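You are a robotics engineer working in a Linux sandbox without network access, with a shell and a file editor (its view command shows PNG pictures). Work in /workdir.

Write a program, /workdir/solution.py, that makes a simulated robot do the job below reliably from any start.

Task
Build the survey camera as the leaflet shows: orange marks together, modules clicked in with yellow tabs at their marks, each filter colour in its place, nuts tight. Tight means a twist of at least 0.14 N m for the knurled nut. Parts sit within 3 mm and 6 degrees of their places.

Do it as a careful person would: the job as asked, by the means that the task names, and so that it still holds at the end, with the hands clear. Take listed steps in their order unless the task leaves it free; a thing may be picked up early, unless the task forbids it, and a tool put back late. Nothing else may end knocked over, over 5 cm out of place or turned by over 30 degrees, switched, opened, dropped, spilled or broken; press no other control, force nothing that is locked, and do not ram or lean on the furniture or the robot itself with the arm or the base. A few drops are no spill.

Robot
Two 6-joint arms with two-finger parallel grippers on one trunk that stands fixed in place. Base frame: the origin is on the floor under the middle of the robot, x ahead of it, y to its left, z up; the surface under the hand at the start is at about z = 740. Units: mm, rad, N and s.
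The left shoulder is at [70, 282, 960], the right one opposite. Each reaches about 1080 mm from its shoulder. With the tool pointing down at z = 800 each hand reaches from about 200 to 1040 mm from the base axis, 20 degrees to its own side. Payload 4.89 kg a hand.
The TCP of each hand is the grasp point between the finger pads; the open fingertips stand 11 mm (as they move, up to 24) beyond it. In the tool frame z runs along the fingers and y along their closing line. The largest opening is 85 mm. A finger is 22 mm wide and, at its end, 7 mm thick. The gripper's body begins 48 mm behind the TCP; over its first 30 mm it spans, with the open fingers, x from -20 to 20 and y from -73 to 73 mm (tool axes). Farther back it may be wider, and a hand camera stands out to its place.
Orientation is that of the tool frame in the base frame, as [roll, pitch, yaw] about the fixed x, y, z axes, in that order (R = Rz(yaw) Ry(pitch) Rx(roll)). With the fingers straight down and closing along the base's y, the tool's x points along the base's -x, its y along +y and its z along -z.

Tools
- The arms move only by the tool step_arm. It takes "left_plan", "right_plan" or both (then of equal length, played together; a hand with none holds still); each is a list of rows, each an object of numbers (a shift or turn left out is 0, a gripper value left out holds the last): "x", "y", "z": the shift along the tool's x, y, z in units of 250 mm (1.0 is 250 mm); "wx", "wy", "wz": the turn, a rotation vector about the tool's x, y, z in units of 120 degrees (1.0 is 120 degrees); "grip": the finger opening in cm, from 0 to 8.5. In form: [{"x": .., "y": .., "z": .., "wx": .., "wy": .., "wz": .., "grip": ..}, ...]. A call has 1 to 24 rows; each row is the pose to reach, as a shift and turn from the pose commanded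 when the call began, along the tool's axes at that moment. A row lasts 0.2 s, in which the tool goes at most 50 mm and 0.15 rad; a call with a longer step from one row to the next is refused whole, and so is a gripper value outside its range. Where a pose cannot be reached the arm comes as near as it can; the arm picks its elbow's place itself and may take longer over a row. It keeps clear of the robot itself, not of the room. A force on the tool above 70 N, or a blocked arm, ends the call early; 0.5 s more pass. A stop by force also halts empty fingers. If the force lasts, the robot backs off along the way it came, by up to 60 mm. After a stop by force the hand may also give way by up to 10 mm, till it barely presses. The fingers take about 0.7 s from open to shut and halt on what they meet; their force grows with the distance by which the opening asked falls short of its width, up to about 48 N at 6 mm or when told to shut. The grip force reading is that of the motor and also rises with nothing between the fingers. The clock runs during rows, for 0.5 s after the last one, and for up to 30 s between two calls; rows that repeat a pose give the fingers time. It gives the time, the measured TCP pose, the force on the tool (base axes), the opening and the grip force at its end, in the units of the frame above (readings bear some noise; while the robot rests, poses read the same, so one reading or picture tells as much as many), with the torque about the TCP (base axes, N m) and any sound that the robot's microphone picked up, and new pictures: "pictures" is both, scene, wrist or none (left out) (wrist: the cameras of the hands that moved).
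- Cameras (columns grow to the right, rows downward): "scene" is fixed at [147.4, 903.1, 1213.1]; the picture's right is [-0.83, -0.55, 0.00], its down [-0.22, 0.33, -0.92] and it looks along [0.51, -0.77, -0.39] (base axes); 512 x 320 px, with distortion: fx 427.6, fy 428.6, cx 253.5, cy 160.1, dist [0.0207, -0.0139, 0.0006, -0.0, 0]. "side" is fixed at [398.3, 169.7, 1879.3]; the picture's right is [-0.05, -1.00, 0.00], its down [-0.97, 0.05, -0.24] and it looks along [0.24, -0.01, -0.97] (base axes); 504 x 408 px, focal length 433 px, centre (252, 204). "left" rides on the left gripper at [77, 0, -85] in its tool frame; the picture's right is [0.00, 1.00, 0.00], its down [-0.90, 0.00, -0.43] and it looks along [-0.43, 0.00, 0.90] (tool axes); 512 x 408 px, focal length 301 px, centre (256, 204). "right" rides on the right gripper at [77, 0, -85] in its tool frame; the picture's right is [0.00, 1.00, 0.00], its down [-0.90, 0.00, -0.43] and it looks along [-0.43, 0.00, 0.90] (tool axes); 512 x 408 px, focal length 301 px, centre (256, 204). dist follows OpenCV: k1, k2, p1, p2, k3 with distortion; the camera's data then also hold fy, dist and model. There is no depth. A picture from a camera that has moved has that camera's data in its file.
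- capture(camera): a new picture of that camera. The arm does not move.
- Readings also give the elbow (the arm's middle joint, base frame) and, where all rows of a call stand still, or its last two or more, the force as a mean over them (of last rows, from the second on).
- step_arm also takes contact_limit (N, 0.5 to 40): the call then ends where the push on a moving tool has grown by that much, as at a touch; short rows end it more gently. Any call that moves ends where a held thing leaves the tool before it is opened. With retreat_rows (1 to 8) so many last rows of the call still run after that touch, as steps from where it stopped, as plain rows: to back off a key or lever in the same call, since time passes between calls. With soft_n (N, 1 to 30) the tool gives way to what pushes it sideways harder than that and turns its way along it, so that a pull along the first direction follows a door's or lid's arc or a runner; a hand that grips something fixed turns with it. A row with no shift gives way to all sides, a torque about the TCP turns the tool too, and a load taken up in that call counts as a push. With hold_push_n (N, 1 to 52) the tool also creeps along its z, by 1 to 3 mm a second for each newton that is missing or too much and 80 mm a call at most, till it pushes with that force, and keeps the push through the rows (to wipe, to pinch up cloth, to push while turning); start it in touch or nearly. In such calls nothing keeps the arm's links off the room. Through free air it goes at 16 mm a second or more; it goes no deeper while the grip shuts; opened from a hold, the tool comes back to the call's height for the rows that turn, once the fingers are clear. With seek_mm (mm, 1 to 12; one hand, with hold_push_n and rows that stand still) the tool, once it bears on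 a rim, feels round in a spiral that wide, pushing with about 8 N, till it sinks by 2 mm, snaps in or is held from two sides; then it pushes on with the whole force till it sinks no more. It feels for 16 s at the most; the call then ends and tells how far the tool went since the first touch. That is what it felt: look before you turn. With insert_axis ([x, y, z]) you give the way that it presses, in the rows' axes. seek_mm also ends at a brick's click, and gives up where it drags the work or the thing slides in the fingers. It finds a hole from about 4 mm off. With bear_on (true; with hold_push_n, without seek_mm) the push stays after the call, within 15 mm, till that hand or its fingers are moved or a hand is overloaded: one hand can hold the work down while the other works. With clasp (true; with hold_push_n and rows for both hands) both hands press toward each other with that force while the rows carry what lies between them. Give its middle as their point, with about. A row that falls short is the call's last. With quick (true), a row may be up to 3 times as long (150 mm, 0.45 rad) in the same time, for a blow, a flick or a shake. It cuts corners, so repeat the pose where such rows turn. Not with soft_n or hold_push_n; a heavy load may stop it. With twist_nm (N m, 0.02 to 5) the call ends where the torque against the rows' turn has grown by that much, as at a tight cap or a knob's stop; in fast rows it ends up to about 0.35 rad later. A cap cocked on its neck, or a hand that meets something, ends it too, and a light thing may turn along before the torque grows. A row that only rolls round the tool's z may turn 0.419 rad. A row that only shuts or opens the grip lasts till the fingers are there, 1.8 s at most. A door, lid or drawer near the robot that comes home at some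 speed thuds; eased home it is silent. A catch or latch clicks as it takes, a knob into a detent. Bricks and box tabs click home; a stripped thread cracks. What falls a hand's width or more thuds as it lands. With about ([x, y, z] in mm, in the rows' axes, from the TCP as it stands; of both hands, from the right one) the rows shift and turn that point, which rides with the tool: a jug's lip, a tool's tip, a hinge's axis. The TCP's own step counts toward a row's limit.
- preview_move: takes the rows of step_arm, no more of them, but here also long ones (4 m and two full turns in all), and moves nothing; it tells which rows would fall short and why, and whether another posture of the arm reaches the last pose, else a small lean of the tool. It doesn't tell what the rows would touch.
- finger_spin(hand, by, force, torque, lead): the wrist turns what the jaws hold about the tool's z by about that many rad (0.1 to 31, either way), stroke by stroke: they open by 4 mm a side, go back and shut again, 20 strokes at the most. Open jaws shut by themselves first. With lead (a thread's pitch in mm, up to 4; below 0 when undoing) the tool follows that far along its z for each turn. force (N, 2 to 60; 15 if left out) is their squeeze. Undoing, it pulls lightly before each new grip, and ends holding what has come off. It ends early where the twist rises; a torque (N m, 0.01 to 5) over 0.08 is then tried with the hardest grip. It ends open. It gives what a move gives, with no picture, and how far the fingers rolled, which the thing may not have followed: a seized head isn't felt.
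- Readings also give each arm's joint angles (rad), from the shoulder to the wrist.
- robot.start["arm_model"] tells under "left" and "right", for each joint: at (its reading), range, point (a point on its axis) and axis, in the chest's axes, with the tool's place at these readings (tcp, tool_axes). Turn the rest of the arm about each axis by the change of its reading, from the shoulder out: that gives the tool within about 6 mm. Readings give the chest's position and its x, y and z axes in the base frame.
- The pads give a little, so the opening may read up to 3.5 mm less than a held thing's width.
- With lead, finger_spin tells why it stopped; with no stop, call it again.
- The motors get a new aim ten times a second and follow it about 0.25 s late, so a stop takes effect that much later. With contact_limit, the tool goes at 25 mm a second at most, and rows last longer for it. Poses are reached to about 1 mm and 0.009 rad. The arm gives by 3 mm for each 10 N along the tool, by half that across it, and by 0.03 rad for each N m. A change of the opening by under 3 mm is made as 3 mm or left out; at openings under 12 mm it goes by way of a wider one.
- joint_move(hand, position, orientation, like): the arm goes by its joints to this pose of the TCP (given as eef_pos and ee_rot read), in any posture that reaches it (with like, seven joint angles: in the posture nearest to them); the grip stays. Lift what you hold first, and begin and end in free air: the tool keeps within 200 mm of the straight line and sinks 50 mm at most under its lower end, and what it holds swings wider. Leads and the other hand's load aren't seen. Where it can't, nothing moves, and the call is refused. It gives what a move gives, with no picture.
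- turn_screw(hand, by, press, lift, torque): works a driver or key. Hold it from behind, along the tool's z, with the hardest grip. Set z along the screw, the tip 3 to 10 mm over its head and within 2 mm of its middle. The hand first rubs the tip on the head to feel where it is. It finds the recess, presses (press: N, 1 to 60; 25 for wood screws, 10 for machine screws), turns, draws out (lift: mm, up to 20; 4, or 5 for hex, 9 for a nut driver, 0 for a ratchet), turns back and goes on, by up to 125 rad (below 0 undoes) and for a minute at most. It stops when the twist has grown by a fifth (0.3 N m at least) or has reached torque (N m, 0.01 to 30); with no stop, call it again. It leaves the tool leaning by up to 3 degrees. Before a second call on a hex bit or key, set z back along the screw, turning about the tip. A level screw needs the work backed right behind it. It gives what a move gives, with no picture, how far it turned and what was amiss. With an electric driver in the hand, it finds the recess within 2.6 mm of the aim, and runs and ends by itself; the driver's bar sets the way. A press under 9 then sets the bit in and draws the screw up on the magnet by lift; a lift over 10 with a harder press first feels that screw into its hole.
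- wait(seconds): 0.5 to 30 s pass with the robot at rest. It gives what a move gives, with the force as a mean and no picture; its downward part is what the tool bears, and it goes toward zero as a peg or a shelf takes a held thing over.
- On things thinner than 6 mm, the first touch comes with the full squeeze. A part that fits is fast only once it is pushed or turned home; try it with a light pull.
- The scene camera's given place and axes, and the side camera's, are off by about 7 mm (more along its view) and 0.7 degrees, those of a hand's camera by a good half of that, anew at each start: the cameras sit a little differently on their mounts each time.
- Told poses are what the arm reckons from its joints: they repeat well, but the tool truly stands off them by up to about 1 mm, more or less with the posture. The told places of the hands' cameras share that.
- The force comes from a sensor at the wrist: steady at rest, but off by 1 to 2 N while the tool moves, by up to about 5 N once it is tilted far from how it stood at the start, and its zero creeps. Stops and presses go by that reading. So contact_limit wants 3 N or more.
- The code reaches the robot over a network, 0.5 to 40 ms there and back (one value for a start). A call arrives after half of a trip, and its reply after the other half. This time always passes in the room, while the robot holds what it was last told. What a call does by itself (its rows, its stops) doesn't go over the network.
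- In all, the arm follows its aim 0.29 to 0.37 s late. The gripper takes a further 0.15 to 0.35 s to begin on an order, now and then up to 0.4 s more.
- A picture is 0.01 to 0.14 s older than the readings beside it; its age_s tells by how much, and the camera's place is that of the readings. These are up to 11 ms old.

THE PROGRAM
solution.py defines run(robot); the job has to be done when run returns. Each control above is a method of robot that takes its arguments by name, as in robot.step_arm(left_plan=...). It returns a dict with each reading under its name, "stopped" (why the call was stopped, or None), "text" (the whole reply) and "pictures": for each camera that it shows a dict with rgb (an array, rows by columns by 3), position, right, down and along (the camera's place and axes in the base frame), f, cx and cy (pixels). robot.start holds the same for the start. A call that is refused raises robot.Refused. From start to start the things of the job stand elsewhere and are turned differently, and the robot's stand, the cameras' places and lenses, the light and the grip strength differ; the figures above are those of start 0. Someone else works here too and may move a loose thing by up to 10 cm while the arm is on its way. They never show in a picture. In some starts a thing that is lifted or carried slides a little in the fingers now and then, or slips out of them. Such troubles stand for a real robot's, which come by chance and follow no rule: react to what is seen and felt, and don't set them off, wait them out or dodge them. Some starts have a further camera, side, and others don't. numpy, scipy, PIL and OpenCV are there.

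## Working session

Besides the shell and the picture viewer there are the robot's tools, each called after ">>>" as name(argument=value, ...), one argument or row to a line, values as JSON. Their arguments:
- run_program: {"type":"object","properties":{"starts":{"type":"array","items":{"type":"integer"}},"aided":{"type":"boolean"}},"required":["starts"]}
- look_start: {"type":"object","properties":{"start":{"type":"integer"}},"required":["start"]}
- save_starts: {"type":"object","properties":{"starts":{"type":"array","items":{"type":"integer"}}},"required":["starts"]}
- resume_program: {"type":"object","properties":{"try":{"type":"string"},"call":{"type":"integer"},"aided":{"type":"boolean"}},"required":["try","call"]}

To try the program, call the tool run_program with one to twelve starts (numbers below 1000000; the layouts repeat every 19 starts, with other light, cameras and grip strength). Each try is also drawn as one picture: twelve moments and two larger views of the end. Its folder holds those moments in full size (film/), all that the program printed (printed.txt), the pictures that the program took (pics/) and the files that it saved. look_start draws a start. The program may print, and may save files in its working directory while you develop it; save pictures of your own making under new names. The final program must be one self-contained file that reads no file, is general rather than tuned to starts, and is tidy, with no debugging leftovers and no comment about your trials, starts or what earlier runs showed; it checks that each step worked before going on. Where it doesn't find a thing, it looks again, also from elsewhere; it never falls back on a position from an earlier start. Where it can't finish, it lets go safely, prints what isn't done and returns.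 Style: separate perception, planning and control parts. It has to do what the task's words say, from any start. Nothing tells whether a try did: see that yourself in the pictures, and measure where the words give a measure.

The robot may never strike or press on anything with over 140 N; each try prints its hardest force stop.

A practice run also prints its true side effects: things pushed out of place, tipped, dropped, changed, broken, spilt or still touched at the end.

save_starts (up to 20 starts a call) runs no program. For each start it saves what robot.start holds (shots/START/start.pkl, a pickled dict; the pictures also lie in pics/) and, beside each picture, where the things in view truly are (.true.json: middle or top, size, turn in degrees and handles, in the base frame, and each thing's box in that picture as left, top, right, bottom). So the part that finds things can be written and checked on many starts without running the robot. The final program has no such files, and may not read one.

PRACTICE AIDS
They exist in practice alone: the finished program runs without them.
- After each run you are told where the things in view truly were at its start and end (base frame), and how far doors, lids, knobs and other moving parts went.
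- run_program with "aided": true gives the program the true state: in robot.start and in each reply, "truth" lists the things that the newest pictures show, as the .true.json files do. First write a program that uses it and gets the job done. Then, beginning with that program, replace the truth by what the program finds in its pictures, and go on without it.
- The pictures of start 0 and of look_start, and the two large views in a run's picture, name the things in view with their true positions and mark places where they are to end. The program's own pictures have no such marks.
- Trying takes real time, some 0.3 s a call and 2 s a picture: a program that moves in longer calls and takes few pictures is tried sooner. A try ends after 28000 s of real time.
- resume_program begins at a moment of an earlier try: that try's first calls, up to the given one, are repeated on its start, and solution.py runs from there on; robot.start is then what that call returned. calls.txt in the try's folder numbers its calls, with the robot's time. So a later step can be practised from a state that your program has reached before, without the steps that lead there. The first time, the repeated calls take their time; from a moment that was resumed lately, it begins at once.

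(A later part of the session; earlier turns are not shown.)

```bash
cd /workdir; cat src/c_fit.py src/c_kfind.py
```

```text
# ======================================================================================
# Perception: pictures, and fitting a part's edges to them
# ======================================================================================

CAMERA_ON_TOOL = make_pose((77, 0, -85), turn((0, -np.arcsin(0.43), 0)) @ turn(UP * np.pi / 2))


def nudge(change):
    """The small motion given by three shifts and a rotation vector."""
    return make_pose(change[:3], turn(change[3:]))


def tones_of(rgb):
    """The two hue values and the logarithm of the brightness."""
    logs = np.log(rgb + 4)
    return np.stack([logs[..., 0] - logs[..., 1], logs[..., 2] - logs[..., 1], np.log(rgb.mean(axis=-1) + 4)], -1)


def sort_colours(rgb):
    """A picture's tones, with the light's cast and strength taken out (the bench has brightness
    0), and the masks of bench and tray."""
    tones = tones_of(cv2.GaussianBlur(rgb, (0, 0), 0.8))
    sparse = tones[::4, ::4].reshape(-1, 3)
    sparse = sparse[sparse[:, 2] > np.percentile(sparse[:, 2], 90) - 1.0]
    casts = np.vstack([(sparse - tone)[np.linalg.norm(sparse[:, :2] - tone[:2], axis=1) < 0.17]
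                       for tone in ((*BENCH_HUE, 0.0), (*TRAY_HUE, 0.35))])
    tones -= np.median(casts, axis=0) if len(casts) > 100 else (0, 0, np.median(sparse[:, 2]))
    bench = (np.linalg.norm(tones[..., :2] - BENCH_HUE, axis=2) < 0.14) & (np.abs(tones[..., 2]) < 0.55)
    tray = (np.linalg.norm(tones[..., :2] - TRAY_HUE, axis=2) < 0.24) & (tones[..., 2] > -0.6)
    return tones, bench.astype(np.float32), tray.astype(np.float32)


class View:
    """A picture of a hand camera. mount is how the camera truly sits, from its told place."""

    def __init__(self, picture, gap, mount):
        self.rgb = np.asarray(picture['rgb'], np.float32)
        self.tones, self.bench, self.tray = sort_colours(self.rgb)
        self.focal = float(picture['f'])
        self.centre = np.array([picture['cx'], picture['cy']], float)
        axes = np.column_stack([picture[key] for key in ('right', 'down', 'along')])
        self.told = make_pose(picture['position'], Rotation.from_matrix(axes).as_matrix())
        self.tool = self.told @ inverse(CAMERA_ON_TOOL)
        self.gap = gap
        self.hidden = np.zeros(self.rgb.shape[:2], np.uint8)
        self.set_mount(mount)
        self._hide_fingers()

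    def set_mount(self, mount):
        self.mount = mount
        self.pose = self.told @ mount
        self.eye = self.pose[:3, 3]

    def project(self, points, pose=None):
        pose = self.pose if pose is None else pose
        local = (points - pose[:3, 3]) @ pose[:3, :3]
        return self.centre + self.focal * local[..., :2] / np.maximum(local[..., 2:], 1.0)

    def ground(self, pixels, z):
        """Where the rays through these pixels meet the level z."""
        plane = (np.asarray(pixels, float) - self.centre) / self.focal
        rays = np.concatenate([plane, np.ones_like(plane[..., :1])], axis=-1) @ self.pose[:3, :3].T
        return self.eye + rays * (z - self.eye[2]) / np.minimum(rays[..., 2:], -1e-3)

    def sample(self, pixels, image=None):
        pixels = np.asarray(pixels, np.float32)
        grid = pixels.reshape(len(pixels), -1, 2)
        image = self.rgb if image is None else image
        values = cv2.remap(image, grid, None, cv2.INTER_LINEAR, borderMode=cv2.BORDER_REPLICATE)
        return values.reshape(pixels.shape[:-1] + image.shape[2:])

    def at(self, points, image):
        """What an image of this view holds at points of the room."""
        return self.sample(self.project(np.asarray(points, float)), image)

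    def shows(self, pixels, hidden=None):
        hidden = self.hidden if hidden is None else hidden
        size = np.array(hidden.shape[::-1])
        index = np.clip(np.round(pixels), 0, size - 1).astype(int)
        return np.all((pixels > 3) & (pixels < size - 4), axis=-1) & (hidden[index[..., 1], index[..., 0]] == 0)

    def paint(self, mask, points):
        """Marks the convex hull of these points of the room in a mask."""
        hull = cv2.convexHull(np.round(self.project(points)).astype(np.int32))
        cv2.fillConvexPoly(mask, hull, 1)

    def _hide_fingers(self):
        for side in (-1, 1):
            corners = [[(s * (half + 1.2), side * y, z + 1.2) for s in (-1, 1) for y in (near - 1, far + 1.5)]
                       for half, near, far, z in finger_sections(self.gap)]
            for lower, upper in zip(corners, corners[1:]):
                self.paint(self.hidden, apply(self.tool, lower + upper))


@dataclass
class Match:
    """Edge samples of a part, and the edges found for them in one view."""
    view: View
    points: np.ndarray
    pixels: np.ndarray
    normals: np.ndarray
    found: np.ndarray

    def misfit(self, pose, camera=None):
        return np.sum((self.view.project(apply(pose, self.points), camera) - self.pixels) * self.normals, axis=1)


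def match_edges(view, edges, pose, reach, hidden=None):
    """Searches reach pixels to either side of each edge sample for the picture's edge."""
    rows = edges(apply(inverse(pose), view.eye))
    pixels = view.project(apply(pose, rows[:, :3]))
    keep = view.shows(pixels, hidden)
    rows, pixels = rows[keep], pixels[keep]
    if len(rows) == 0:
        return Match(view, rows[:, :3], pixels, pixels, np.zeros(0, bool))
    along, outward = (view.project(apply(pose, rows[:, :3] + 0.1 * rows[:, k:k + 3])) - pixels for k in (3, 6))
    along /= np.linalg.norm(along, axis=1, keepdims=True) + 1e-12
    normals = np.c_[along[:, 1], -along[:, 0]]
    normals *= np.where(np.sum(normals * outward, axis=1) < 0, -1, 1)[:, None]

    step, border = 0.5, 4
    count = int(np.ceil(reach / step)) + border
    offsets = np.arange(-count, count + 1) * step
    line = pixels[:, None] + offsets[:, None] * normals[:, None]
    profile = sum(view.sample(line + k * along[:, None]) for k in (-1, 0, 1)) / 3
    slope = ndimage.gaussian_filter1d(profile, 1.3, axis=1, order=1) / step
    strength = np.where(rows[:, 9:].any(axis=1)[:, None], np.einsum('nsc,nc->ns', slope, rows[:, 9:]),
                        np.linalg.norm(slope, axis=2))
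    before, here, after = (strength[:, border + k:len(offsets) - border + k] for k in (-1, 0, 1))
    offsets = offsets[border:-border]
    peaks = np.where((here >= before) & (here > after), here, 0) * np.exp(-(offsets / reach) ** 2)
    best = (np.arange(len(rows)), peaks.argmax(axis=1))
    curve = np.minimum(before[best] - 2 * here[best] + after[best], -1e-6)
    offset = offsets[best[1]] + step * np.clip(0.5 * (before[best] - after[best]) / curve, -1, 1)
    found = (peaks[best] > 0) & (here[best] > 2.5 + 0.02 * profile.mean(axis=(1, 2)))
    return Match(view, rows[:, :3], pixels + offset[:, None] * normals, normals, found)


def robust_step(misfit, spread, scale):
    """The change of parameters that best removes misfit(change), sparing outliers.
    spread tells how far each parameter may be expected to change."""
    spread = np.asarray(spread, float)
    change = np.zeros(len(spread))
    base = misfit(change)
    probes = np.diag(spread * 1e-3)
    slopes = np.column_stack([(misfit(probe) - base) * 1e3 for probe in probes])
    for _ in range(6):
        weights = 1 / (1 + ((base + slopes @ change) / scale) ** 2) ** 2
        weighted = slopes.T * weights
        change = -np.linalg.solve(weighted @ slopes + np.eye(len(spread)) * scale ** 2, weighted @ base)
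    return change * spread


@dataclass
class Fit:
    """A part's pose, the share of its edges that were found there, and how many were in view."""
    pose: np.ndarray
    score: float
    count: int


SLIDE = (5, 5, 0, 0, 0, 0)            # what a fit may change, along and about the part's axes
SLIDE_TURN = (5, 5, 0, 0, 0, 0.2)
LEVEL = (5, 5, 3, 0, 0, 0.2)
FREE = (5, 5, 3, 0.05, 0.05, 0.2)


def fit_pose(views, edges, pose, freedom=SLIDE_TURN, reaches=(6, 4, 2.5, 2), hidden=None):
    free = np.flatnonzero(freedom)
    basis = np.eye(6)[free]
    for reach in reaches:
        matches = [match_edges(view, edges, pose, reach, hidden) for view in views]
        if sum(m.found.sum() for m in matches) < 6:
            return Fit(pose, 0.0, sum(len(m.found) for m in matches))

        def misfit(change):
            moved = pose @ nudge(change @ basis)
            return np.concatenate([m.misfit(moved)[m.found] for m in matches])

        pose = pose @ nudge(robust_step(misfit, np.take(freedom, free), max(0.8, 0.45 * reach)) @ basis)
    agree = np.concatenate([m.found & (np.abs(m.misfit(pose)) < 0.8) for m in matches])
    return Fit(pose, float(agree.mean()), len(agree))


def fit_mount(views, edges, poses, mount):
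    """Finds the camera's mount and a level part's pose together, from views all round the part.
    poses are where each view alone puts it."""
    spread = np.r_[4, 4, 4, 0.01, 0.01, 0.01, 10, 10, 5, 0.2]
    pose = poses[0]
    for scale in (20, 2, 1.2, 0.8, 0.8):
        matches = [match_edges(view, edges, own, 2.5) for view, own in zip(views, poses)]

        def moved(change):
            return mount @ nudge(change[:6]), pose @ flat_pose(*change[6:])

        def misfit(change):
            camera, part = moved(change)
            return np.concatenate([m.misfit(part, m.view.told @ camera)[m.found] for m in matches])

        mount, pose = moved(robust_step(misfit, spread, scale))
        if scale < 2:
            poses = [pose] * len(views)
            for view in views:
                view.set_mount(mount)
    scores = [np.mean(m.found & (np.abs(m.misfit(pose)) < 0.8)) if len(m.found) else 0.0 for m in matches]
    return mount, Fit(pose, float(min(scores)), sum(len(m.found) for m in matches))


# ======================================================================================
# Perception: finding the parts in a picture
# ======================================================================================

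PLAIN_MARK = 0.25    # an orange mark that shows this plainly is beyond doubt
PLAIN_TAB = 0.08


class Grid:
    """Square cells on the bench, as the pixels of a picture from straight above."""

    def __init__(self, low, high, step):
        self.low, self.step = np.asarray(low, float), step
        self.shape = tuple(int(n) + 1 for n in (np.asarray(high) - self.low) / step)

    def place(self, cells):
        return self.low + np.asarray(cells) * self.step

    def cell(self, places):
        cells = np.round((np.asarray(places)[..., :2] - self.low) / self.step).astype(int)
        return tuple(np.moveaxis(np.clip(cells, 0, np.subtract(self.shape, 1)), -1, 0))

    def points(self, z):
        places = self.place(np.moveaxis(np.indices(self.shape), 0, -1))
        return np.dstack([places, np.full(self.shape, z)])

    def pixels(self, view, z):
        """Where the view shows each cell at this level, and whether it does so, steeply enough."""
        points = self.points(z)
        pixels = view.project(points)
        steep = np.linalg.norm(points[..., :2] - view.eye[:2], axis=2) < 1.5 * (view.eye[2] - z)
        return pixels, view.shows(pixels) & steep


def peaks_of(image, spacing, floor):
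    """The cells that top their surroundings, highest first."""
    size = 2 * int(spacing) + 1
    cells = np.argwhere((image == cv2.dilate(image, np.ones((size, size), np.uint8))) & (image > floor))
    taken, peaks = np.zeros(image.shape, np.uint8), []
    for cell in cells[np.argsort(-image[tuple(cells.T)])]:
        if not taken[tuple(cell)]:
            peaks.append(cell)
            cv2.circle(taken, (int(cell[1]), int(cell[0])), size, 1, -1)
    return peaks


def ring(pose, radius, z, count=24):
    return apply(pose, np.c_[circle(0, 0, radius, count)[0], np.full(count, z)])


def ground_round(view, points):
    """The shares of bench and of tray among those of the points that the view shows."""
    points = points[view.shows(view.project(points))]
    return (view.at(points, view.bench).mean(), view.at(points, view.tray).mean()) if len(points) else (0.0, 0.0)


def stood_on_ground(view, pose, points, bench_z):
    """The pose, slid along the line of sight onto the bench or tray that shows at these points
    of the part's frame; None where something else lies round it."""
    bench, tray = ground_round(view, apply(pose, points))
    if bench + tray < 0.45:
        return None
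    z = bench_z + (TRAY_FLOOR if tray > 2.2 * bench else 0.0)
    return shifted(pose, view.ground(view.project(pose[:3, 3]), z) - pose[:3, 3])


def turned_to_mark(view, kind, fit):
    """A chassis, board or cover with its ends told apart by the orange mark."""
    def orange(pose):
        spots = np.array(kind.mark, float)
        here, left, right = (view.at(apply(pose, spots + (x, 0, 0)), view.tones) @ (0.7, -0.7, 0) for x in (0, -13, 13))
        seen = view.shows(view.project(apply(pose, spots)))
        return float(np.max(seen * np.minimum(here - np.maximum(left, right), here - 0.2)))

    poses = [fit.pose, fit.pose @ flat_pose(0, 0, 0, np.pi)]
    marks = [max(orange(pose), 0.0) for pose in poses]
    return Part(kind, poses[int(np.argmax(marks))], fit.score, abs(marks[0] - marks[1]))


def edge_field(view, grid, z):
    """For each cell, the direction of the edge that crosses it, as cosine and sine of twice its angle."""
    pixels, seen = grid.pixels(view, z)
    top = view.sample(pixels, np.log(cv2.GaussianBlur(view.rgb, (0, 0), 0.8) + 20))
    dx, dy = (cv2.Sobel(top, cv2.CV_32F, 1 - k, k) / 8 for k in (1, 0))
    double = np.dstack([np.sum(dx * dx - dy * dy, axis=2), np.sum(2 * dx * dy, axis=2)])
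    double /= np.linalg.norm(double, axis=2, keepdims=True) + 0.05 ** 2
    return cv2.GaussianBlur(double * seen[..., None], (0, 0), 0.8)


def likely_poses(view, kind, grid, z):
    """Where the edges of a long part could lie in the view, best first."""
    rows = kind.edges(np.array([0, 0, 1e4]))
    half = int(kind.radius / grid.step) + 2
    field = edge_field(view, grid, z + kind.face)
    yaws = np.radians(np.arange(0, 180, 4))
    agreement = np.zeros((len(yaws),) + grid.shape, np.float32)
    for yaw, total in zip(yaws, agreement):
        cells = np.round(apply(flat_pose(0, 0, 0, yaw), rows[:, :3])[:, :2] / grid.step).astype(int) + half
        angles = 2 * (np.arctan2(rows[:, 7], rows[:, 6]) + yaw)
        for channel, weights in enumerate(direction(angles) / len(rows)):
            stencil = np.zeros((2 * half + 1,) * 2, np.float32)
            np.add.at(stencil, tuple(cells.T), weights)
            total += cv2.filter2D(field[..., channel], -1, stencil, borderType=cv2.BORDER_CONSTANT)
    return [flat_pose(*grid.place(cell), z, yaws[agreement[:, cell[0], cell[1]].argmax()])
            for cell in peaks_of(agreement.max(axis=0), 3, 0.15)[:5]]


def fit_long_part(view, kind, pose, freedom=SLIDE_TURN, share=0.45):
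    """The chassis, board or cover near this pose, if the view shows that share of it there."""
    fit = fit_pose([view], kind.edges, pose, freedom, (8, 5, 3, 2))
    enough = fit.count > share * len(kind.edges(UP * 1e4))
    return turned_to_mark(view, kind, fit) if enough and fit.score > 0.55 else None


def find_long_part(view, kind, centre, span, bench_z, freedom=SLIDE_TURN):
    """The chassis, the board or the cover, if it lies within span of the centre."""
    grid = Grid(centre - span - kind.radius, centre + span + kind.radius, 2.5)
    surround = hull_of(kind, np.eye(4), 0.0, 17.0)
    poses = [stood_on_ground(view, pose, surround, bench_z)
             for pose in likely_poses(view, kind, grid, bench_z + TRAY_FLOOR / 2)]
    parts = [fit_long_part(view, kind, pose, freedom) for pose in poses if pose is not None]
    return max(filter(None, parts), key=lambda part: part.score, default=None)


def refind_long_part(view, part, bench_z):
    """A chassis, board or cover seen anew, where it was or near by; None if it doesn't show."""
    seen = fit_long_part(view, part.kind, part.pose, share=0.35)
    if seen is None or seen.score < 0.7:
        found = [seen, find_long_part(view, part.kind, part.place, 115, bench_z)]
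        seen = max(filter(None, found), key=lambda other: other.score, default=None)
    if seen is None:
        return None
    if seen.mark < PLAIN_MARK:
        same_way = abs(yaw_between(seen.pose, part.pose)) < np.pi / 2
        seen = replace(seen, pose=seen.pose @ flat_pose(0, 0, 0, 0 if same_way else np.pi),
                       mark=part.mark * (apart(seen.pose, part.pose) < 10))
    if part.kind.guide:
        seen.pose = fit_pose([view], part.kind.guide, seen.pose, reaches=(3, 2, 2)).pose
    return seen


def filter_colour(view, points):
    """The filter colour that shows at all these points, or None."""
    hues = view.at(points, view.tones)
    hue = np.median(hues, axis=0)
    colour = min(FILTER_HUES, key=lambda name: np.linalg.norm(hue[:2] - FILTER_HUES[name]))
    even = np.mean(np.linalg.norm(hues[:, :2] - hue[:2], axis=1) < 0.2 + 0.15 * np.linalg.norm(hue[:2]))
    bright = hue[2] > (0.1 if colour == 'white' else -0.85)
    plain = np.linalg.norm(hue[:2] - FILTER_HUES[colour]) < min(0.35, np.linalg.norm(hue[:2] - BENCH_HUE),
                                                                np.linalg.norm(hue[:2] - TRAY_HUE))
    return colour if even > 0.7 and bright and plain else None


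def yellow_at(view, points):
    tones = view.at(points, view.tones)
    return np.maximum(-tones[:, 1] - 0.3 - 0.5 * np.maximum(tones[:, 0] - 0.3, 0), 0) * (tones[:, 2] > -1.0)


def tab_of(view, pose):
    """The yaw that a module's yellow tab gives it, and how plainly the tab shows. A tab that
    doesn't show is behind the lens."""
    angles = yaw_of(pose) + np.arange(72) * 2 * np.pi / 72
    yellow = np.max([yellow_at(view, ring(pose, radius, 7.6, 72)) for radius in (11.8, 12.8, 13.8)], axis=0)
    yellow = ndimage.gaussian_filter1d(yellow, 2.0, mode='wrap')
    away = pose[:2, 3] - view.eye[:2]
    angle = angles[yellow.argmax()] if yellow.max() > 0.03 else np.arctan2(away[1], away[0])
    return angle - TAB_ANGLE, float(yellow.max())


def darkness(view, points, level=-0.3):
    return np.mean(view.at(points, view.tones)[:, 2] < level)


def fit_small_part(view, kind, pose):
    """The module, cup or nut near this pose, if the view shows one there."""
    per_pixel = np.linalg.norm(view.eye - pose[:3, 3]) / view.focal
    reaches = (max(3.0, 4.5 / per_pixel), max(2.5, 2.5 / per_pixel), 2)
    if kind is MODULE:
        pose = flat_pose(*pose[:3, 3], tab_of(view, pose)[0])
        pose = fit_pose([view], kind.edges, pose, SLIDE, reaches[:2]).pose
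        pose = flat_pose(*pose[:3, 3], tab_of(view, pose)[0])
        fit = fit_pose([view], kind.edges, pose, SLIDE_TURN, reaches[1:])
        part = Part(kind, fit.pose, fit.score, tab_of(view, fit.pose)[1])
        body = ring(fit.pose, 10.3, 6.0)
        looks_right = darkness(view, body) > 0.25 and sum(ground_round(view, body)) < 0.35
    else:
        fit = fit_pose([view], kind.edges, pose, SLIDE, reaches)
        top = np.vstack([ring(fit.pose, 10.3, 24), ring(fit.pose, 13.6, 18.3)])
        part = Part(kind, fit.pose, fit.score, colour=filter_colour(view, top) if kind is CUP else '')
        looks_right = part.colour if kind is CUP else (
            darkness(view, ring(fit.pose, 6.5, 8.0)) > 0.5 and sum(ground_round(view, ring(fit.pose, 14.5, 7.0))) > 0.6)
    whole = view.shows(view.project(ring(fit.pose, kind.radius, kind.face))).mean() > 0.8
    return part if looks_right and whole and fit.score > 0.55 else None


def patches_under(mask, area, step):
    """The connected patches of a mask of cells that are smaller than this area."""
    labels = ndimage.label(mask)[0]
    return mask & (np.bincount(labels.ravel()) * step ** 2 < area)[labels]


def blobs(view, grid, z, known):
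    """The places, at level z, of the small patches that are neither bench, tray nor a known part."""
    ground = (np.maximum(view.bench, view.tray) > 0).astype(np.uint8)
    ground = cv2.morphologyEx(ground, cv2.MORPH_OPEN, np.ones((3, 3), np.uint8))
    for part in known:
        view.paint(ground, hull_of(part.kind, part.pose, part.kind.face))
    pixels, seen = grid.pixels(view, z)
    things = (view.sample(pixels, ground) == 0) | patches_under(view.sample(pixels, view.tray) > 0.5, 1400, grid.step)
    things = (things | patches_under(~things, 200, grid.step)) & seen
    depth = cv2.GaussianBlur(cv2.distanceTransform(things.astype(np.uint8), cv2.DIST_L2, 5), (0, 0), 1.0) * grid.step
    return [np.r_[grid.place(cell), z] for cell in peaks_of(depth, 7 / grid.step, 5.0) if depth[tuple(cell)] < 22]


def hull_of(kind, pose, height=None, margin=0.0):
    """Points round a part's body, up to this height."""
    body = np.array(kind.body)
    rays = direction(np.arange(24) * np.pi / 12).T
    outer = body[np.argmax(body[:, :2] @ rays.T + body[:, 2:3], axis=0)]
    outline = outer[:, :2] + (outer[:, 2:3] + margin) * rays
    return apply(pose, [(x, y, z) for x, y in outline for z in (0, kind.height if height is None else height)])


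def identify(view, pixel, z):
    """The small part that stands at level z and shows round this pixel, or None."""
    best = None
    for shift in ((0, 0), (2.5, 0), (-2.5, 0), (0, 2.5), (0, -2.5)):
        for kind, height in ((CUP, CUP.face), (CUP, CUP.height), (MODULE, MODULE.face), (NUT, NUT.face)):
            place = view.ground(pixel, z + height)[:2] + shift
            part = fit_small_part(view, kind, flat_pose(*place, z))
            if part and (best is None or (part.kind is CUP, part.score) > (best.kind is CUP, best.score)):
                best = part
        if best and best.score > 0.8:
            break
    return best


def find_small_parts(view, centre, span, bench_z, known=()):
    """The modules, cups and nuts that stand within span of the centre."""
    found = []
    for point in blobs(view, Grid(centre - span, centre + span, 1.2), bench_z + 12, known):
        if any(np.linalg.norm(view.project(point) - view.project(apply(part.pose, UP * 12)))
               * np.linalg.norm(view.eye - point) / view.focal < part.kind.radius for part in found):
            continue
        ground = stood_on_ground(view, make_pose(point), ring(np.eye(4), 24, 0), bench_z)
        if ground is None:
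            continue
        part = identify(view, view.project(point), ground[2, 3])
        if part and all(apart(part.pose, other.pose) > 12 for other in found):
            found.append(part)
    return found


def shows_fitted(view, step, chassis):
    """Whether the view shows a step's part in its seat, the right way round."""
    seat = step.seat(chassis)
    if not view.shows(view.project(apply(seat, UP * step.kind.face))):
        return False
    if step.kind is NUT:
        return darkness(view, ring(seat, 6.5, 8.0), -0.1) > 0.6
    if step.kind is MODULE:
        yaw, plainness = tab_of(view, seat)
        board_shows = np.mean(view.at(ring(seat, 7.0, 0.0), view.tones)[:, 1] > 0.3) > 0.3
        return not board_shows and (plainness < PLAIN_TAB or abs(wrap(yaw - yaw_of(seat))) < 0.3)
    part = fit_long_part(view, step.kind, seat) if step.kind.mark else fit_small_part(view, step.kind, seat)
    if part is None or apart(part.pose, seat) > 3.0 or part.colour != step.colour:
        return False
    return step.kind is CUP or part.mark < PLAIN_MARK or abs(yaw_between(part.pose, seat)) < 0.1
```

```bash
cd /workdir; cat src/c_lstray.py src/c_scene.py
```

```text
# ======================================================================================
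# Perception: finding a stray part, however it lies, by paint that nothing else explains
# ======================================================================================

def paint_likeness(tones):
    """For each paint, how likely it is to show as each pixel does. Gloss makes a paint paler."""
    def bell(hue, brightness, hue_spread, spread):
        spreads = np.float32([hue_spread, hue_spread, spread])
        return np.exp(-np.sum(((tones - np.float32([*hue, brightness])) / spreads) ** 2, axis=-1) / 2) / spreads.prod()

    likeness = []
    for hue, brightness, spread, mirroring in PAINTS.values():
        depth = np.linalg.norm(hue)
        own = np.mean([bell(np.multiply(hue, 1 - pale), brightness + depth * pale, 0.05 + 0.06 * depth, spread)
                       for pale in np.linspace(-0.4, 0.4, 5)], axis=0)
        mirrored = np.mean([bell(np.add(hue, np.multiply(ground, share)), brightness - 0.1, 0.16 + 0.1 * depth, 0.55)
                            for ground in (BENCH_HUE, TRAY_HUE) for share in (0.15, 0.8)], axis=0)
        likeness.append((1 - mirroring) * own + mirroring * mirrored)
    return np.array(likeness)


def render(view, points, paints):
    """For each pixel, the distance and the paint of the nearest of these points; paint -1 is none."""
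    nothing = 1e5 * 16 - 1
    keys = np.full(view.hidden.shape, nothing, np.float32)
    pixels = view.project(points)
    seen = view.shows(pixels)
    columns, rows = np.round(pixels[seen]).astype(int).T
    distances = np.linalg.norm(points[seen] - view.eye, axis=1)
    np.minimum.at(keys, (rows, columns), (16 * np.round(distances) + paints[seen]).astype(np.float32))
    keys = cv2.erode(keys, np.ones((3, 3), np.uint8))
    return keys // 16, np.where(keys < nothing, keys % 16, -1)


class Evidence:
    """What a view shows besides the ground and the known surface. gains tells, for each paint and
    pixel, how much better that paint explains the pixel than they do, from -1 to 1. beyond
    marks the pixels that show floor or leaflet in the place of the bench."""

    def __init__(self, view, known, beyond):
        self.view = view
        self.distance, paints = render(view, *known)
        likeness = paint_likeness(view.tones)
        expected = np.where((paints < 0) & ~beyond, 0.5, 2.0)    # for what shows in none of the paints
        backgrounds = {'bench': 0.6, 'tray': 0.4, 'dark': 0.5 * beyond, 'shaded white': 0.5 * beyond}
        for number, name in enumerate(PAINTS):
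            share = np.float32((paints == number) + (paints < 0) * backgrounds.get(name, 0.0))
            expected += likeness[number] * cv2.GaussianBlur(share, (0, 0), 1.5)
        self.gains = (likeness - expected) / (likeness + expected)

    def at(self, points, paints):
        """The gains of these paints at these points, and whether each point is in plain view."""
        pixels = self.view.project(points)
        columns, rows = (np.clip(pixels[..., k] + 0.5, 0, size - 1).astype(int)
                         for k, size in enumerate(self.distance.shape[::-1]))
        unhidden = np.linalg.norm(points - self.view.eye, axis=-1) < self.distance[rows, columns] + 3
        return self.gains[paints, rows, columns], self.view.shows(pixels) & unhidden


def stray_places(evidence, sought, grid, region, bench_z, bias):
    """Where in the region the middle of the sought part may be, the likeliest point first."""
    paint = np.bincount(sought.skin.paints, np.maximum(sought.skin.normals[:, 2], 0)).argmax()
    heights = bench_z + np.arange(6, 60, 7)
    maps = np.zeros((len(heights),) + grid.shape, np.float32)
    for z, image in zip(heights, maps):
        points = grid.points(z)[region]
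        gains, seen = map(np.array, zip(*(item.at(points, paint) for item in evidence)))
        image[region] = np.sum(np.maximum(gains, -0.2) * seen, axis=0) / (np.sum(seen, axis=0) + 0.7)
        image[:] = cv2.GaussianBlur(image, (0, 0), 0.35 * sought.kind.radius / grid.step)
    peaks = peaks_of(np.float32(maps.max(axis=0) + bias) * region, sought.kind.radius / grid.step, 0.05)
    return [np.r_[grid.place(cell), heights[maps[:, cell[0], cell[1]].argmax()]] for cell in peaks]


def support(evidence, part, poses, count):
    """For each of these poses of a part, the gain over its visible skin, and the size of that skin."""
    skin, turns, origins = part.skin, poses[:, :3, :3], poses[:, :3, 3]
    points = skin.points[:count] @ turns.transpose(0, 2, 1) + origins[:, None]
    gain, size = np.zeros((2, len(poses)))
    for item in evidence:
        sight = np.einsum('nc,ncd->nd', item.view.eye - origins, turns)
        sight /= np.linalg.norm(sight, axis=1, keepdims=True)
        gains, seen = item.at(points, skin.paints[:count])
        seen &= skin.exposed[np.argmax(sight @ SIGHT_LINES.T, axis=1), :count]
        weights = np.maximum(sight @ skin.normals[:count].T, 0) * seen
        gain += np.mean(weights * gains, axis=1)
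        size += np.mean(weights, axis=1)
    return 4 * gain / len(evidence), 4 * size / len(evidence)


def unrest(relief, part, poses):
    """How far each pose is from lying on the relief: sunk into it, or in the air."""
    points = part.skin.points[:300] @ poses[:, :3, :3].transpose(0, 2, 1) + poses[:, None, :3, 3]
    heights = points[..., 2] - relief(points)
    return 0.5 * np.mean(np.clip(-heights - 0.5, 0, 5), axis=1) + 0.01 * np.maximum(heights.min(axis=1) - 2, 0)


def scattered(poses, middle, shifts, rotvecs):
    """The poses, each shifted, and turned about the part's middle."""
    poses = np.array(np.broadcast_to(poses, (len(shifts), 4, 4)))
    middles = poses[:, :3, :3] @ middle + poses[:, :3, 3] + shifts
    poses[:, :3, :3] = Rotation.from_rotvec(rotvecs).as_matrix() @ poses[:, :3, :3]
    poses[:, :3, 3] = middles - poses[:, :3, :3] @ middle
    return poses


def search_poses(evidence, relief, sought, point):
    """The poses near the point in which the sought part explains the views best. Many guesses
    climb uphill in ever smaller steps, and the worse ones drop out."""
    def merit_of(poses):
        count = int(np.clip(200000 // len(poses), 200, sought.skin.exposed.shape[1]))
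        return support(evidence, sought, poses, count)[0] - unrest(relief, sought, poses) + 0.01 * poses[:, 2, 2]

    random, guesses, brood = np.random.default_rng(0), 3000, 24
    kind, middle, span = sought.kind, UP * sought.kind.face, 12 + 0.5 * sought.kind.radius
    poses = scattered(make_pose(point - middle), middle, random.uniform(-1, 1, (guesses, 3)) * (span, span, 25),
                      np.outer(random.uniform(0, 2 * np.pi, guesses), UP))
    poses = scattered(poses, middle, np.zeros((guesses, 3)),
                      random.normal(0, 0.25 if kind.mark else 1.4, (guesses, 3)) * (1, 1, 0))
    poses = poses[np.argsort(-merit_of(poses))[:36]]
    for step in np.geomspace(0.4 * span, 0.5, 40):
        steps = random.normal(0, step, (len(poses) * brood, 6)) * random.random((len(poses) * brood, 6))
        steps[::brood] = 0
        poses = scattered(np.repeat(poses, brood, axis=0), middle, steps[:, :3], steps[:, 3:] * 3 / kind.radius)
        merit = merit_of(poses)
        best = merit.reshape(-1, brood).argmax(axis=1) + np.arange(0, len(poses), brood)
        poses = poses[best[np.argsort(-merit[best])][:max(len(best) - 1, 5)]]
    return poses


def find_stray(evidence, relief, sought, point):
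    """The sought part near the point, or None. Where it lies fairly level, its edges settle the pose."""
    def mean_gain(pose):
        gain, size = support(evidence, sought, pose[None], sought.skin.exposed.shape[1])
        return float(gain[0] / (size[0] + 0.05) - unrest(relief, sought, pose[None])[0])

    kind, views = sought.kind, [item.view for item in evidence]
    poses = search_poses(evidence, relief, sought, point)
    level = flat_pose(*apply(poses[0], UP * kind.face), yaw_of(poses[0])) @ make_pose(-UP * kind.face)
    fits = [fit_pose(views, kind.edges, pose @ flat_pose(0, 0, 0, yaw), FREE, (8, 6, 4, 3, 2))
            for pose in (level, *poses) if lean_of(pose) < 0.9 for yaw in (0, np.pi)]
    fit = max(fits, key=lambda fit: fit.score)
    if fit.score > 0.6 and mean_gain(fit.pose) > max(0.05, mean_gain(poses[0]) - 0.15):
        return replace(sought, pose=fit.pose, score=fit.score)
    if mean_gain(poses[0]) > 0.15:
        return replace(sought, pose=poses[0], score=0.0)
    return None


# ======================================================================================
# Perception: what is known of the bench and of everything on it
# ======================================================================================

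STATION = 680.0    # the kit lies within this distance of the chassis


def agreed(sightings):
    """One part for each place that several sightings give, the surest first."""
    groups = []
    for part in sorted(sightings, key=lambda part: -part.score):
        group = next((g for g in groups if g[0].name == part.name and apart(g[0].pose, part.pose) < 15), None)
        groups.append([part]) if group is None else group.append(part)
    parts = []
    for group in sorted(groups, key=lambda g: -sum(part.score ** 4 for part in g)):
        marked = max(group, key=lambda part: part.mark * part.score)
        pose = flat_pose(*group[0].pose[:3, 3], yaw_of(marked.pose))
        if all(apart(pose, other.pose) > 15 for other in parts):
            parts.append(replace(marked, pose=pose, score=sum(part.score ** 4 for part in group)))
    return parts


class Scene:
    """The assembly, the loose parts, the trays and the free bench."""

    def __init__(self):
        self.bench_z = BENCH_Z
        self.done = []
        self.assembly = None
        self.loose = []
        self.misses = []    # the places where handling a part has failed
        self.lost_at = None
        self.grid = Grid((350, -900), (1200, 900), 2.0)
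        self.bench = self.tray = self.ground = np.zeros(self.grid.shape, bool)
        self.bench_room = self.tray_room = np.zeros(self.grid.shape, np.float32)
        self.rims = self.fixtures = np.empty((0, 4))

    @property
    def steps_left(self):
        return [step for step in LEAFLET if step not in self.done]

    def wanted(self):
        """How many parts of each kind and colour are needed besides the known ones."""
        return (collections.Counter((step.kind, step.colour) for step in self.steps_left)
                - collections.Counter((part.kind, part.colour) for part in self.loose))

    def missing(self):
        """The parts that are needed but not known, the large ones first."""
        return [Part(kind, np.eye(4), mark=0.0, colour=colour, stray=True)
                for kind, colour in sorted(self.wanted().elements(), key=lambda item: -item[0].radius)]

    def misses_at(self, place):
        return sum(np.linalg.norm(miss - place) < 12 for miss in self.misses)

    def doubtful(self):
        """The parts that have failed so often that they may not lie as they seem to."""
        return [part for part in self.loose if not part.stray and self.misses_at(part.place) >= 2]

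    def long_parts(self):
        return [part for part in [self.assembly] + self.loose if part and part.kind.mark]

    def obstacles(self, without=()):
        """Everything that stands on the bench, as discs (x, y, radius, top)."""
        return np.vstack([self.fixtures] + [part.discs() for part in [self.assembly] + self.loose if part not in without])

    def _search(self, views, kind):
        known = [part for part in self.long_parts() if part.kind.name == kind.name]
        sightings = [fit_long_part(view, kind, part.pose) for view in views for part in known]
        if not any(sightings):
            sightings = [find_long_part(view, kind, view.eye[:2] + (150, 0), np.array([220, 300]), self.bench_z)
                         for view in views]
        return agreed(filter(None, sightings))[:1]

    def read_long_parts(self, views):
        """Finds chassis, board and cover in views from high up. A chassis that doesn't show is
        taken to be covered."""
        self.assembly = next(iter(self._search(views, assembly_kind(self.done))), self.assembly)
        parts = [part for step in self.steps_left if step.kind.mark for part in self._search(views, step.kind)]
        self.loose = [part for part in parts if not (self.assembly and part.overlaps(self.assembly))]

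    def read_all(self, views):
        """Builds the scene anew from views from high up. Small parts that may have fallen over
        are left to be hunted for: doubtful ones and, once a part has been lost, those in new places."""
        def trusted(part):
            return part.kind.mark or self.lost_at is None or any(
                old.name == part.name and apart(old.pose, part.pose) < 10 for old in before)

        for part in self.doubtful():
            self.lose(part, part.place)
            self.misses = [miss for miss in self.misses if np.linalg.norm(miss - part.place) >= 12]
        before = [part for part in self.loose if not part.stray]
        self.read_long_parts(views)
        small = agreed(part for view in views for part in find_small_parts(
            view, view.eye[:2] + (150, 0), np.array([300, 450]), self.bench_z, self.long_parts()))
        self._map_ground(views, self.loose + small)
        parts, self.loose = self.loose + small, []
        for part in parts:
            if self.belongs(part) and self.wanted()[part.kind, part.colour] and trusted(part):
                self.loose.append(part)

    def surface(self):
        """Points on all known parts and on the trays' rims, and their paints."""
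        chassis = self.assembly.pose
        parts = [Part(step.kind, step.seat(chassis), colour=step.colour) for step in self.done]
        parts += [Part(CHASSIS, chassis)] + self.loose
        post = np.vstack([ring(np.eye(4), 4.0, -z, 10) for z in np.arange(0, TRAY_RIM, 1.5)] + [ring(np.eye(4), 2.0, 0, 6)])
        rims = (self.rims[:, None, [0, 1, 3]] + post).reshape(-1, 3)
        return (np.vstack([rims] + [apply(part.pose, part.skin.points) for part in parts]),
                np.concatenate([np.full(len(rims), list(PAINTS).index('tray rim'))] + [part.skin.paints for part in parts]))

    def evidence(self, views):
        """What the views show besides everything that is known."""
        pixels, known = np.moveaxis(np.indices(views[0].hidden.shape)[::-1], 0, -1), self.surface()
        return [Evidence(view, known, ~self.ground[self.grid.cell(view.ground(pixels, self.bench_z))]) for view in views]

    def relief(self):
        """Gives a function that tells how high the ground and all that is known reach at given places."""
        heights, (points, _) = self.bench_z + TRAY_FLOOR * (self.tray_room > 3), self.surface()
        np.maximum.at(heights, self.grid.cell(points), points[:, 2])
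        heights = ndimage.grey_erosion(ndimage.grey_closing(heights, 2), 3)
        return lambda places: heights[self.grid.cell(places)]

    def stray_places(self, views, sought):
        """Where views from high up hint at a missing part. Places near where a part was lost
        come earlier, and those that were tried in vain come later."""
        def near(place, reach):
            return np.exp(-np.sum((places - place) ** 2, axis=2) / reach ** 2)

        places = self.grid.points(0.0)[..., :2]
        region = ndimage.binary_dilation(self.ground, iterations=5) & (near(self.assembly.place, STATION) > 1 / np.e)
        bias = (0 if self.lost_at is None else 0.3 * near(self.lost_at, 80)) - sum(0.06 * near(miss, 25) for miss in self.misses)
        return stray_places(self.evidence(views), sought, self.grid, region, self.bench_z, bias)

    def add_stray(self, part, near, high):
        """Takes in a part that was hunted down. One that stands as it should is no stray."""
        upright = lean_of(part.pose) < 0.12 and part.score > 0.6
        if not (upright and not part.kind.mark and any(self.refind(view, part, 30) for view in near)):
            self.loose.append(part)
            self._map_ground(high, self.loose)

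    def belongs(self, part):
        """Whether a part stands free on this station's bench or trays."""
        if any(part.overlaps(other) for other in [self.assembly] + self.loose if other.stray or other is self.assembly):
            return False
        cell = self.grid.cell(part.place)
        on_tray = part.pose[2, 3] > self.bench_z + TRAY_FLOOR / 2
        return apart(part.pose, self.assembly.pose) < STATION and (self.tray_room if on_tray else self.bench_room)[cell] > 0

    def update(self, view, centre, span):
        """Takes in what a near view shows of the small parts round the centre, and tells them."""
        seen = []
        for part in find_small_parts(view, centre, span, self.bench_z, self.long_parts()):
            if self.belongs(part):
                old = [other for other in self.loose if not other.kind.mark and apart(other.pose, part.pose) < 12]
                self.loose = [other for other in self.loose if other not in old] + [part]
                seen.append(part)
        self.loose = [part for part in self.loose if part.kind.mark or part.stray or part in seen or not is_gone(view, part)]
        return seen

    def refind(self, view, part, span):
        """A part as a near view shows it, where it was or near by; None if it doesn't show."""
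        if part.kind.mark:
            seen = refind_long_part(view, part, self.bench_z)
        else:
            others = [other for other in self.loose if other is not part]
            seen = [new for new in self.update(view, part.place, span)
                    if new.name == part.name and all(apart(new.pose, other.pose) > 10 for other in others)]
            seen = min(seen, key=lambda new: apart(new.pose, part.pose), default=None)
        return seen and self.swap(part, seen)

    def swap(self, old, new):
        """Puts a new sighting of a part in the place of the old one."""
        if old is self.assembly:
            self.assembly = new
        else:
            self.loose = [part for part in self.loose if part not in (old, new)] + [new]
        return new

    def forget(self, part):
        self.loose = [other for other in self.loose if other is not part]

    def lose(self, part, place):
        self.forget(part)
        self.lost_at = place

    def ground_z(self, place):
        return self.bench_z + (TRAY_FLOOR if self.tray_room[self.grid.cell(place)] > 0 else 0.0)

    def _footprint(self, part, margin):
        mask = np.zeros(self.grid.shape, np.uint8)
        outline = np.column_stack(self.grid.cell(hull_of(part.kind, part.pose, margin=margin))[::-1])
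        return cv2.fillConvexPoly(mask, cv2.convexHull(outline.astype(np.int32)), 1) > 0

    def _map_ground(self, views, parts):
        """Maps bench, trays and leaflet. Ground that is hidden now stays as it was seen before."""
        bench, tray = np.zeros((2,) + self.grid.shape, bool)
        for view in views:
            (low, low_seen), (high, high_seen) = (self.grid.pixels(view, self.bench_z + z) for z in (0, TRAY_RIM))
            bench |= low_seen & (view.sample(low, view.bench) > 0.5)
            tray |= low_seen & high_seen & (view.sample(low, view.tray) * view.sample(high, view.tray) > 0.5)
        bench, tray = bench | (self.bench & ~tray), tray | (self.tray & ~bench)
        for part in [self.assembly] + parts:
            if part.stray:
                bench |= self._footprint(part, 5.0) & ~tray
            elif part.pose[2, 3] < self.bench_z + TRAY_FLOOR / 2:
                bench |= self._footprint(part, 5.0)
                tray &= ~self._footprint(part, 3.0)
        self.bench, self.tray = bench, tray
        own, any_tray, self.rims = self._map_trays(views, tray)
        level = ndimage.binary_closing(bench | any_tray, iterations=6)
        self.ground = ndimage.binary_fill_holes(ndimage.binary_closing(level, iterations=12)) & (own | ~any_tray)
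        self.bench_room, self.tray_room = (ndimage.distance_transform_edt(mask) * self.grid.step
                                           for mask in (level & ~any_tray, own))
        self.fixtures = np.vstack([self.rims, self._backdrop(level)])

    def _map_trays(self, views, tray):
        """The masks of this station's trays and of all trays, and the rims as discs."""
        own, every = np.zeros((2,) + self.grid.shape, np.uint8)
        rims = [np.empty((0, 4))]
        labels, count = ndimage.label(ndimage.binary_closing(ndimage.binary_opening(tray), iterations=3))
        for label in np.flatnonzero(np.bincount(labels.ravel())[1:] * self.grid.step ** 2 > 8000) + 1:
            box = centre, size, degrees = cv2.minAreaRect(np.argwhere(labels == label).astype(np.float32))
            corners = np.round(cv2.boxPoints(box)[:, ::-1]).astype(np.int32)
            cv2.fillConvexPoly(every, corners, 1)
            pose = flat_pose(*self.grid.place(centre), self.bench_z, np.radians(degrees))
            if abs(pose[1, 3] - self.assembly.pose[1, 3]) < STATION - 200:
                cv2.fillConvexPoly(own, corners, 1)
                rims += [self._wall(views, pose @ flat_pose(0, 0, 0, k * np.pi / 2), *np.roll(size, k) * self.grid.step)
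                         for k in range(4)]
        return own > 0, every > 0, np.vstack(rims)

    @staticmethod
    def _wall(views, tray_pose, across, length):
        pose = tray_pose @ flat_pose(across / 2, 0)
        fit = fit_pose(views, wall_edges(length), pose, (5, 0, 0, 0, 0, 0.02), (7, 4, 2))
        along = np.arange(1 - length / 2, length / 2, 3.0)
        tops = apply(fit.pose if fit.score > 0.4 else pose, [(-4.0, y, TRAY_RIM) for y in along])
        return np.c_[tops[:, :2], np.full(len(tops), 4.3), tops[:, 2]]

    def _backdrop(self, ground):
        """What hides the bench behind the chassis (the leaflet), taken to lean back steeply."""
        depth = ndimage.distance_transform_edt(~ground) * self.grid.step
        cells = np.argwhere((depth > 4) & (depth < 100) & (np.indices(depth.shape) % 6 == 0).all(axis=0))
        places = self.grid.place(cells)
        offset = places - self.assembly.place
        rows = np.c_[places, np.full(len(cells), 7.0), self.bench_z + 5 + 1.9 * depth[tuple(cells.T)]]
        return rows[(offset[:, 0] > 50) & (np.abs(offset[:, 1]) < 400)]


def is_gone(view, part):
    """Whether the view shows bare ground where a small part stood."""
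    points = ring(part.pose, 4.0, part.kind.face, 12)
    return bool(view.shows(view.project(points)).all()) and sum(ground_round(view, points)) > 0.9 and (
        part.kind is not CUP or sum(ground_round(view, ring(part.pose, 4.0, part.kind.height, 12))) > 0.9)
```

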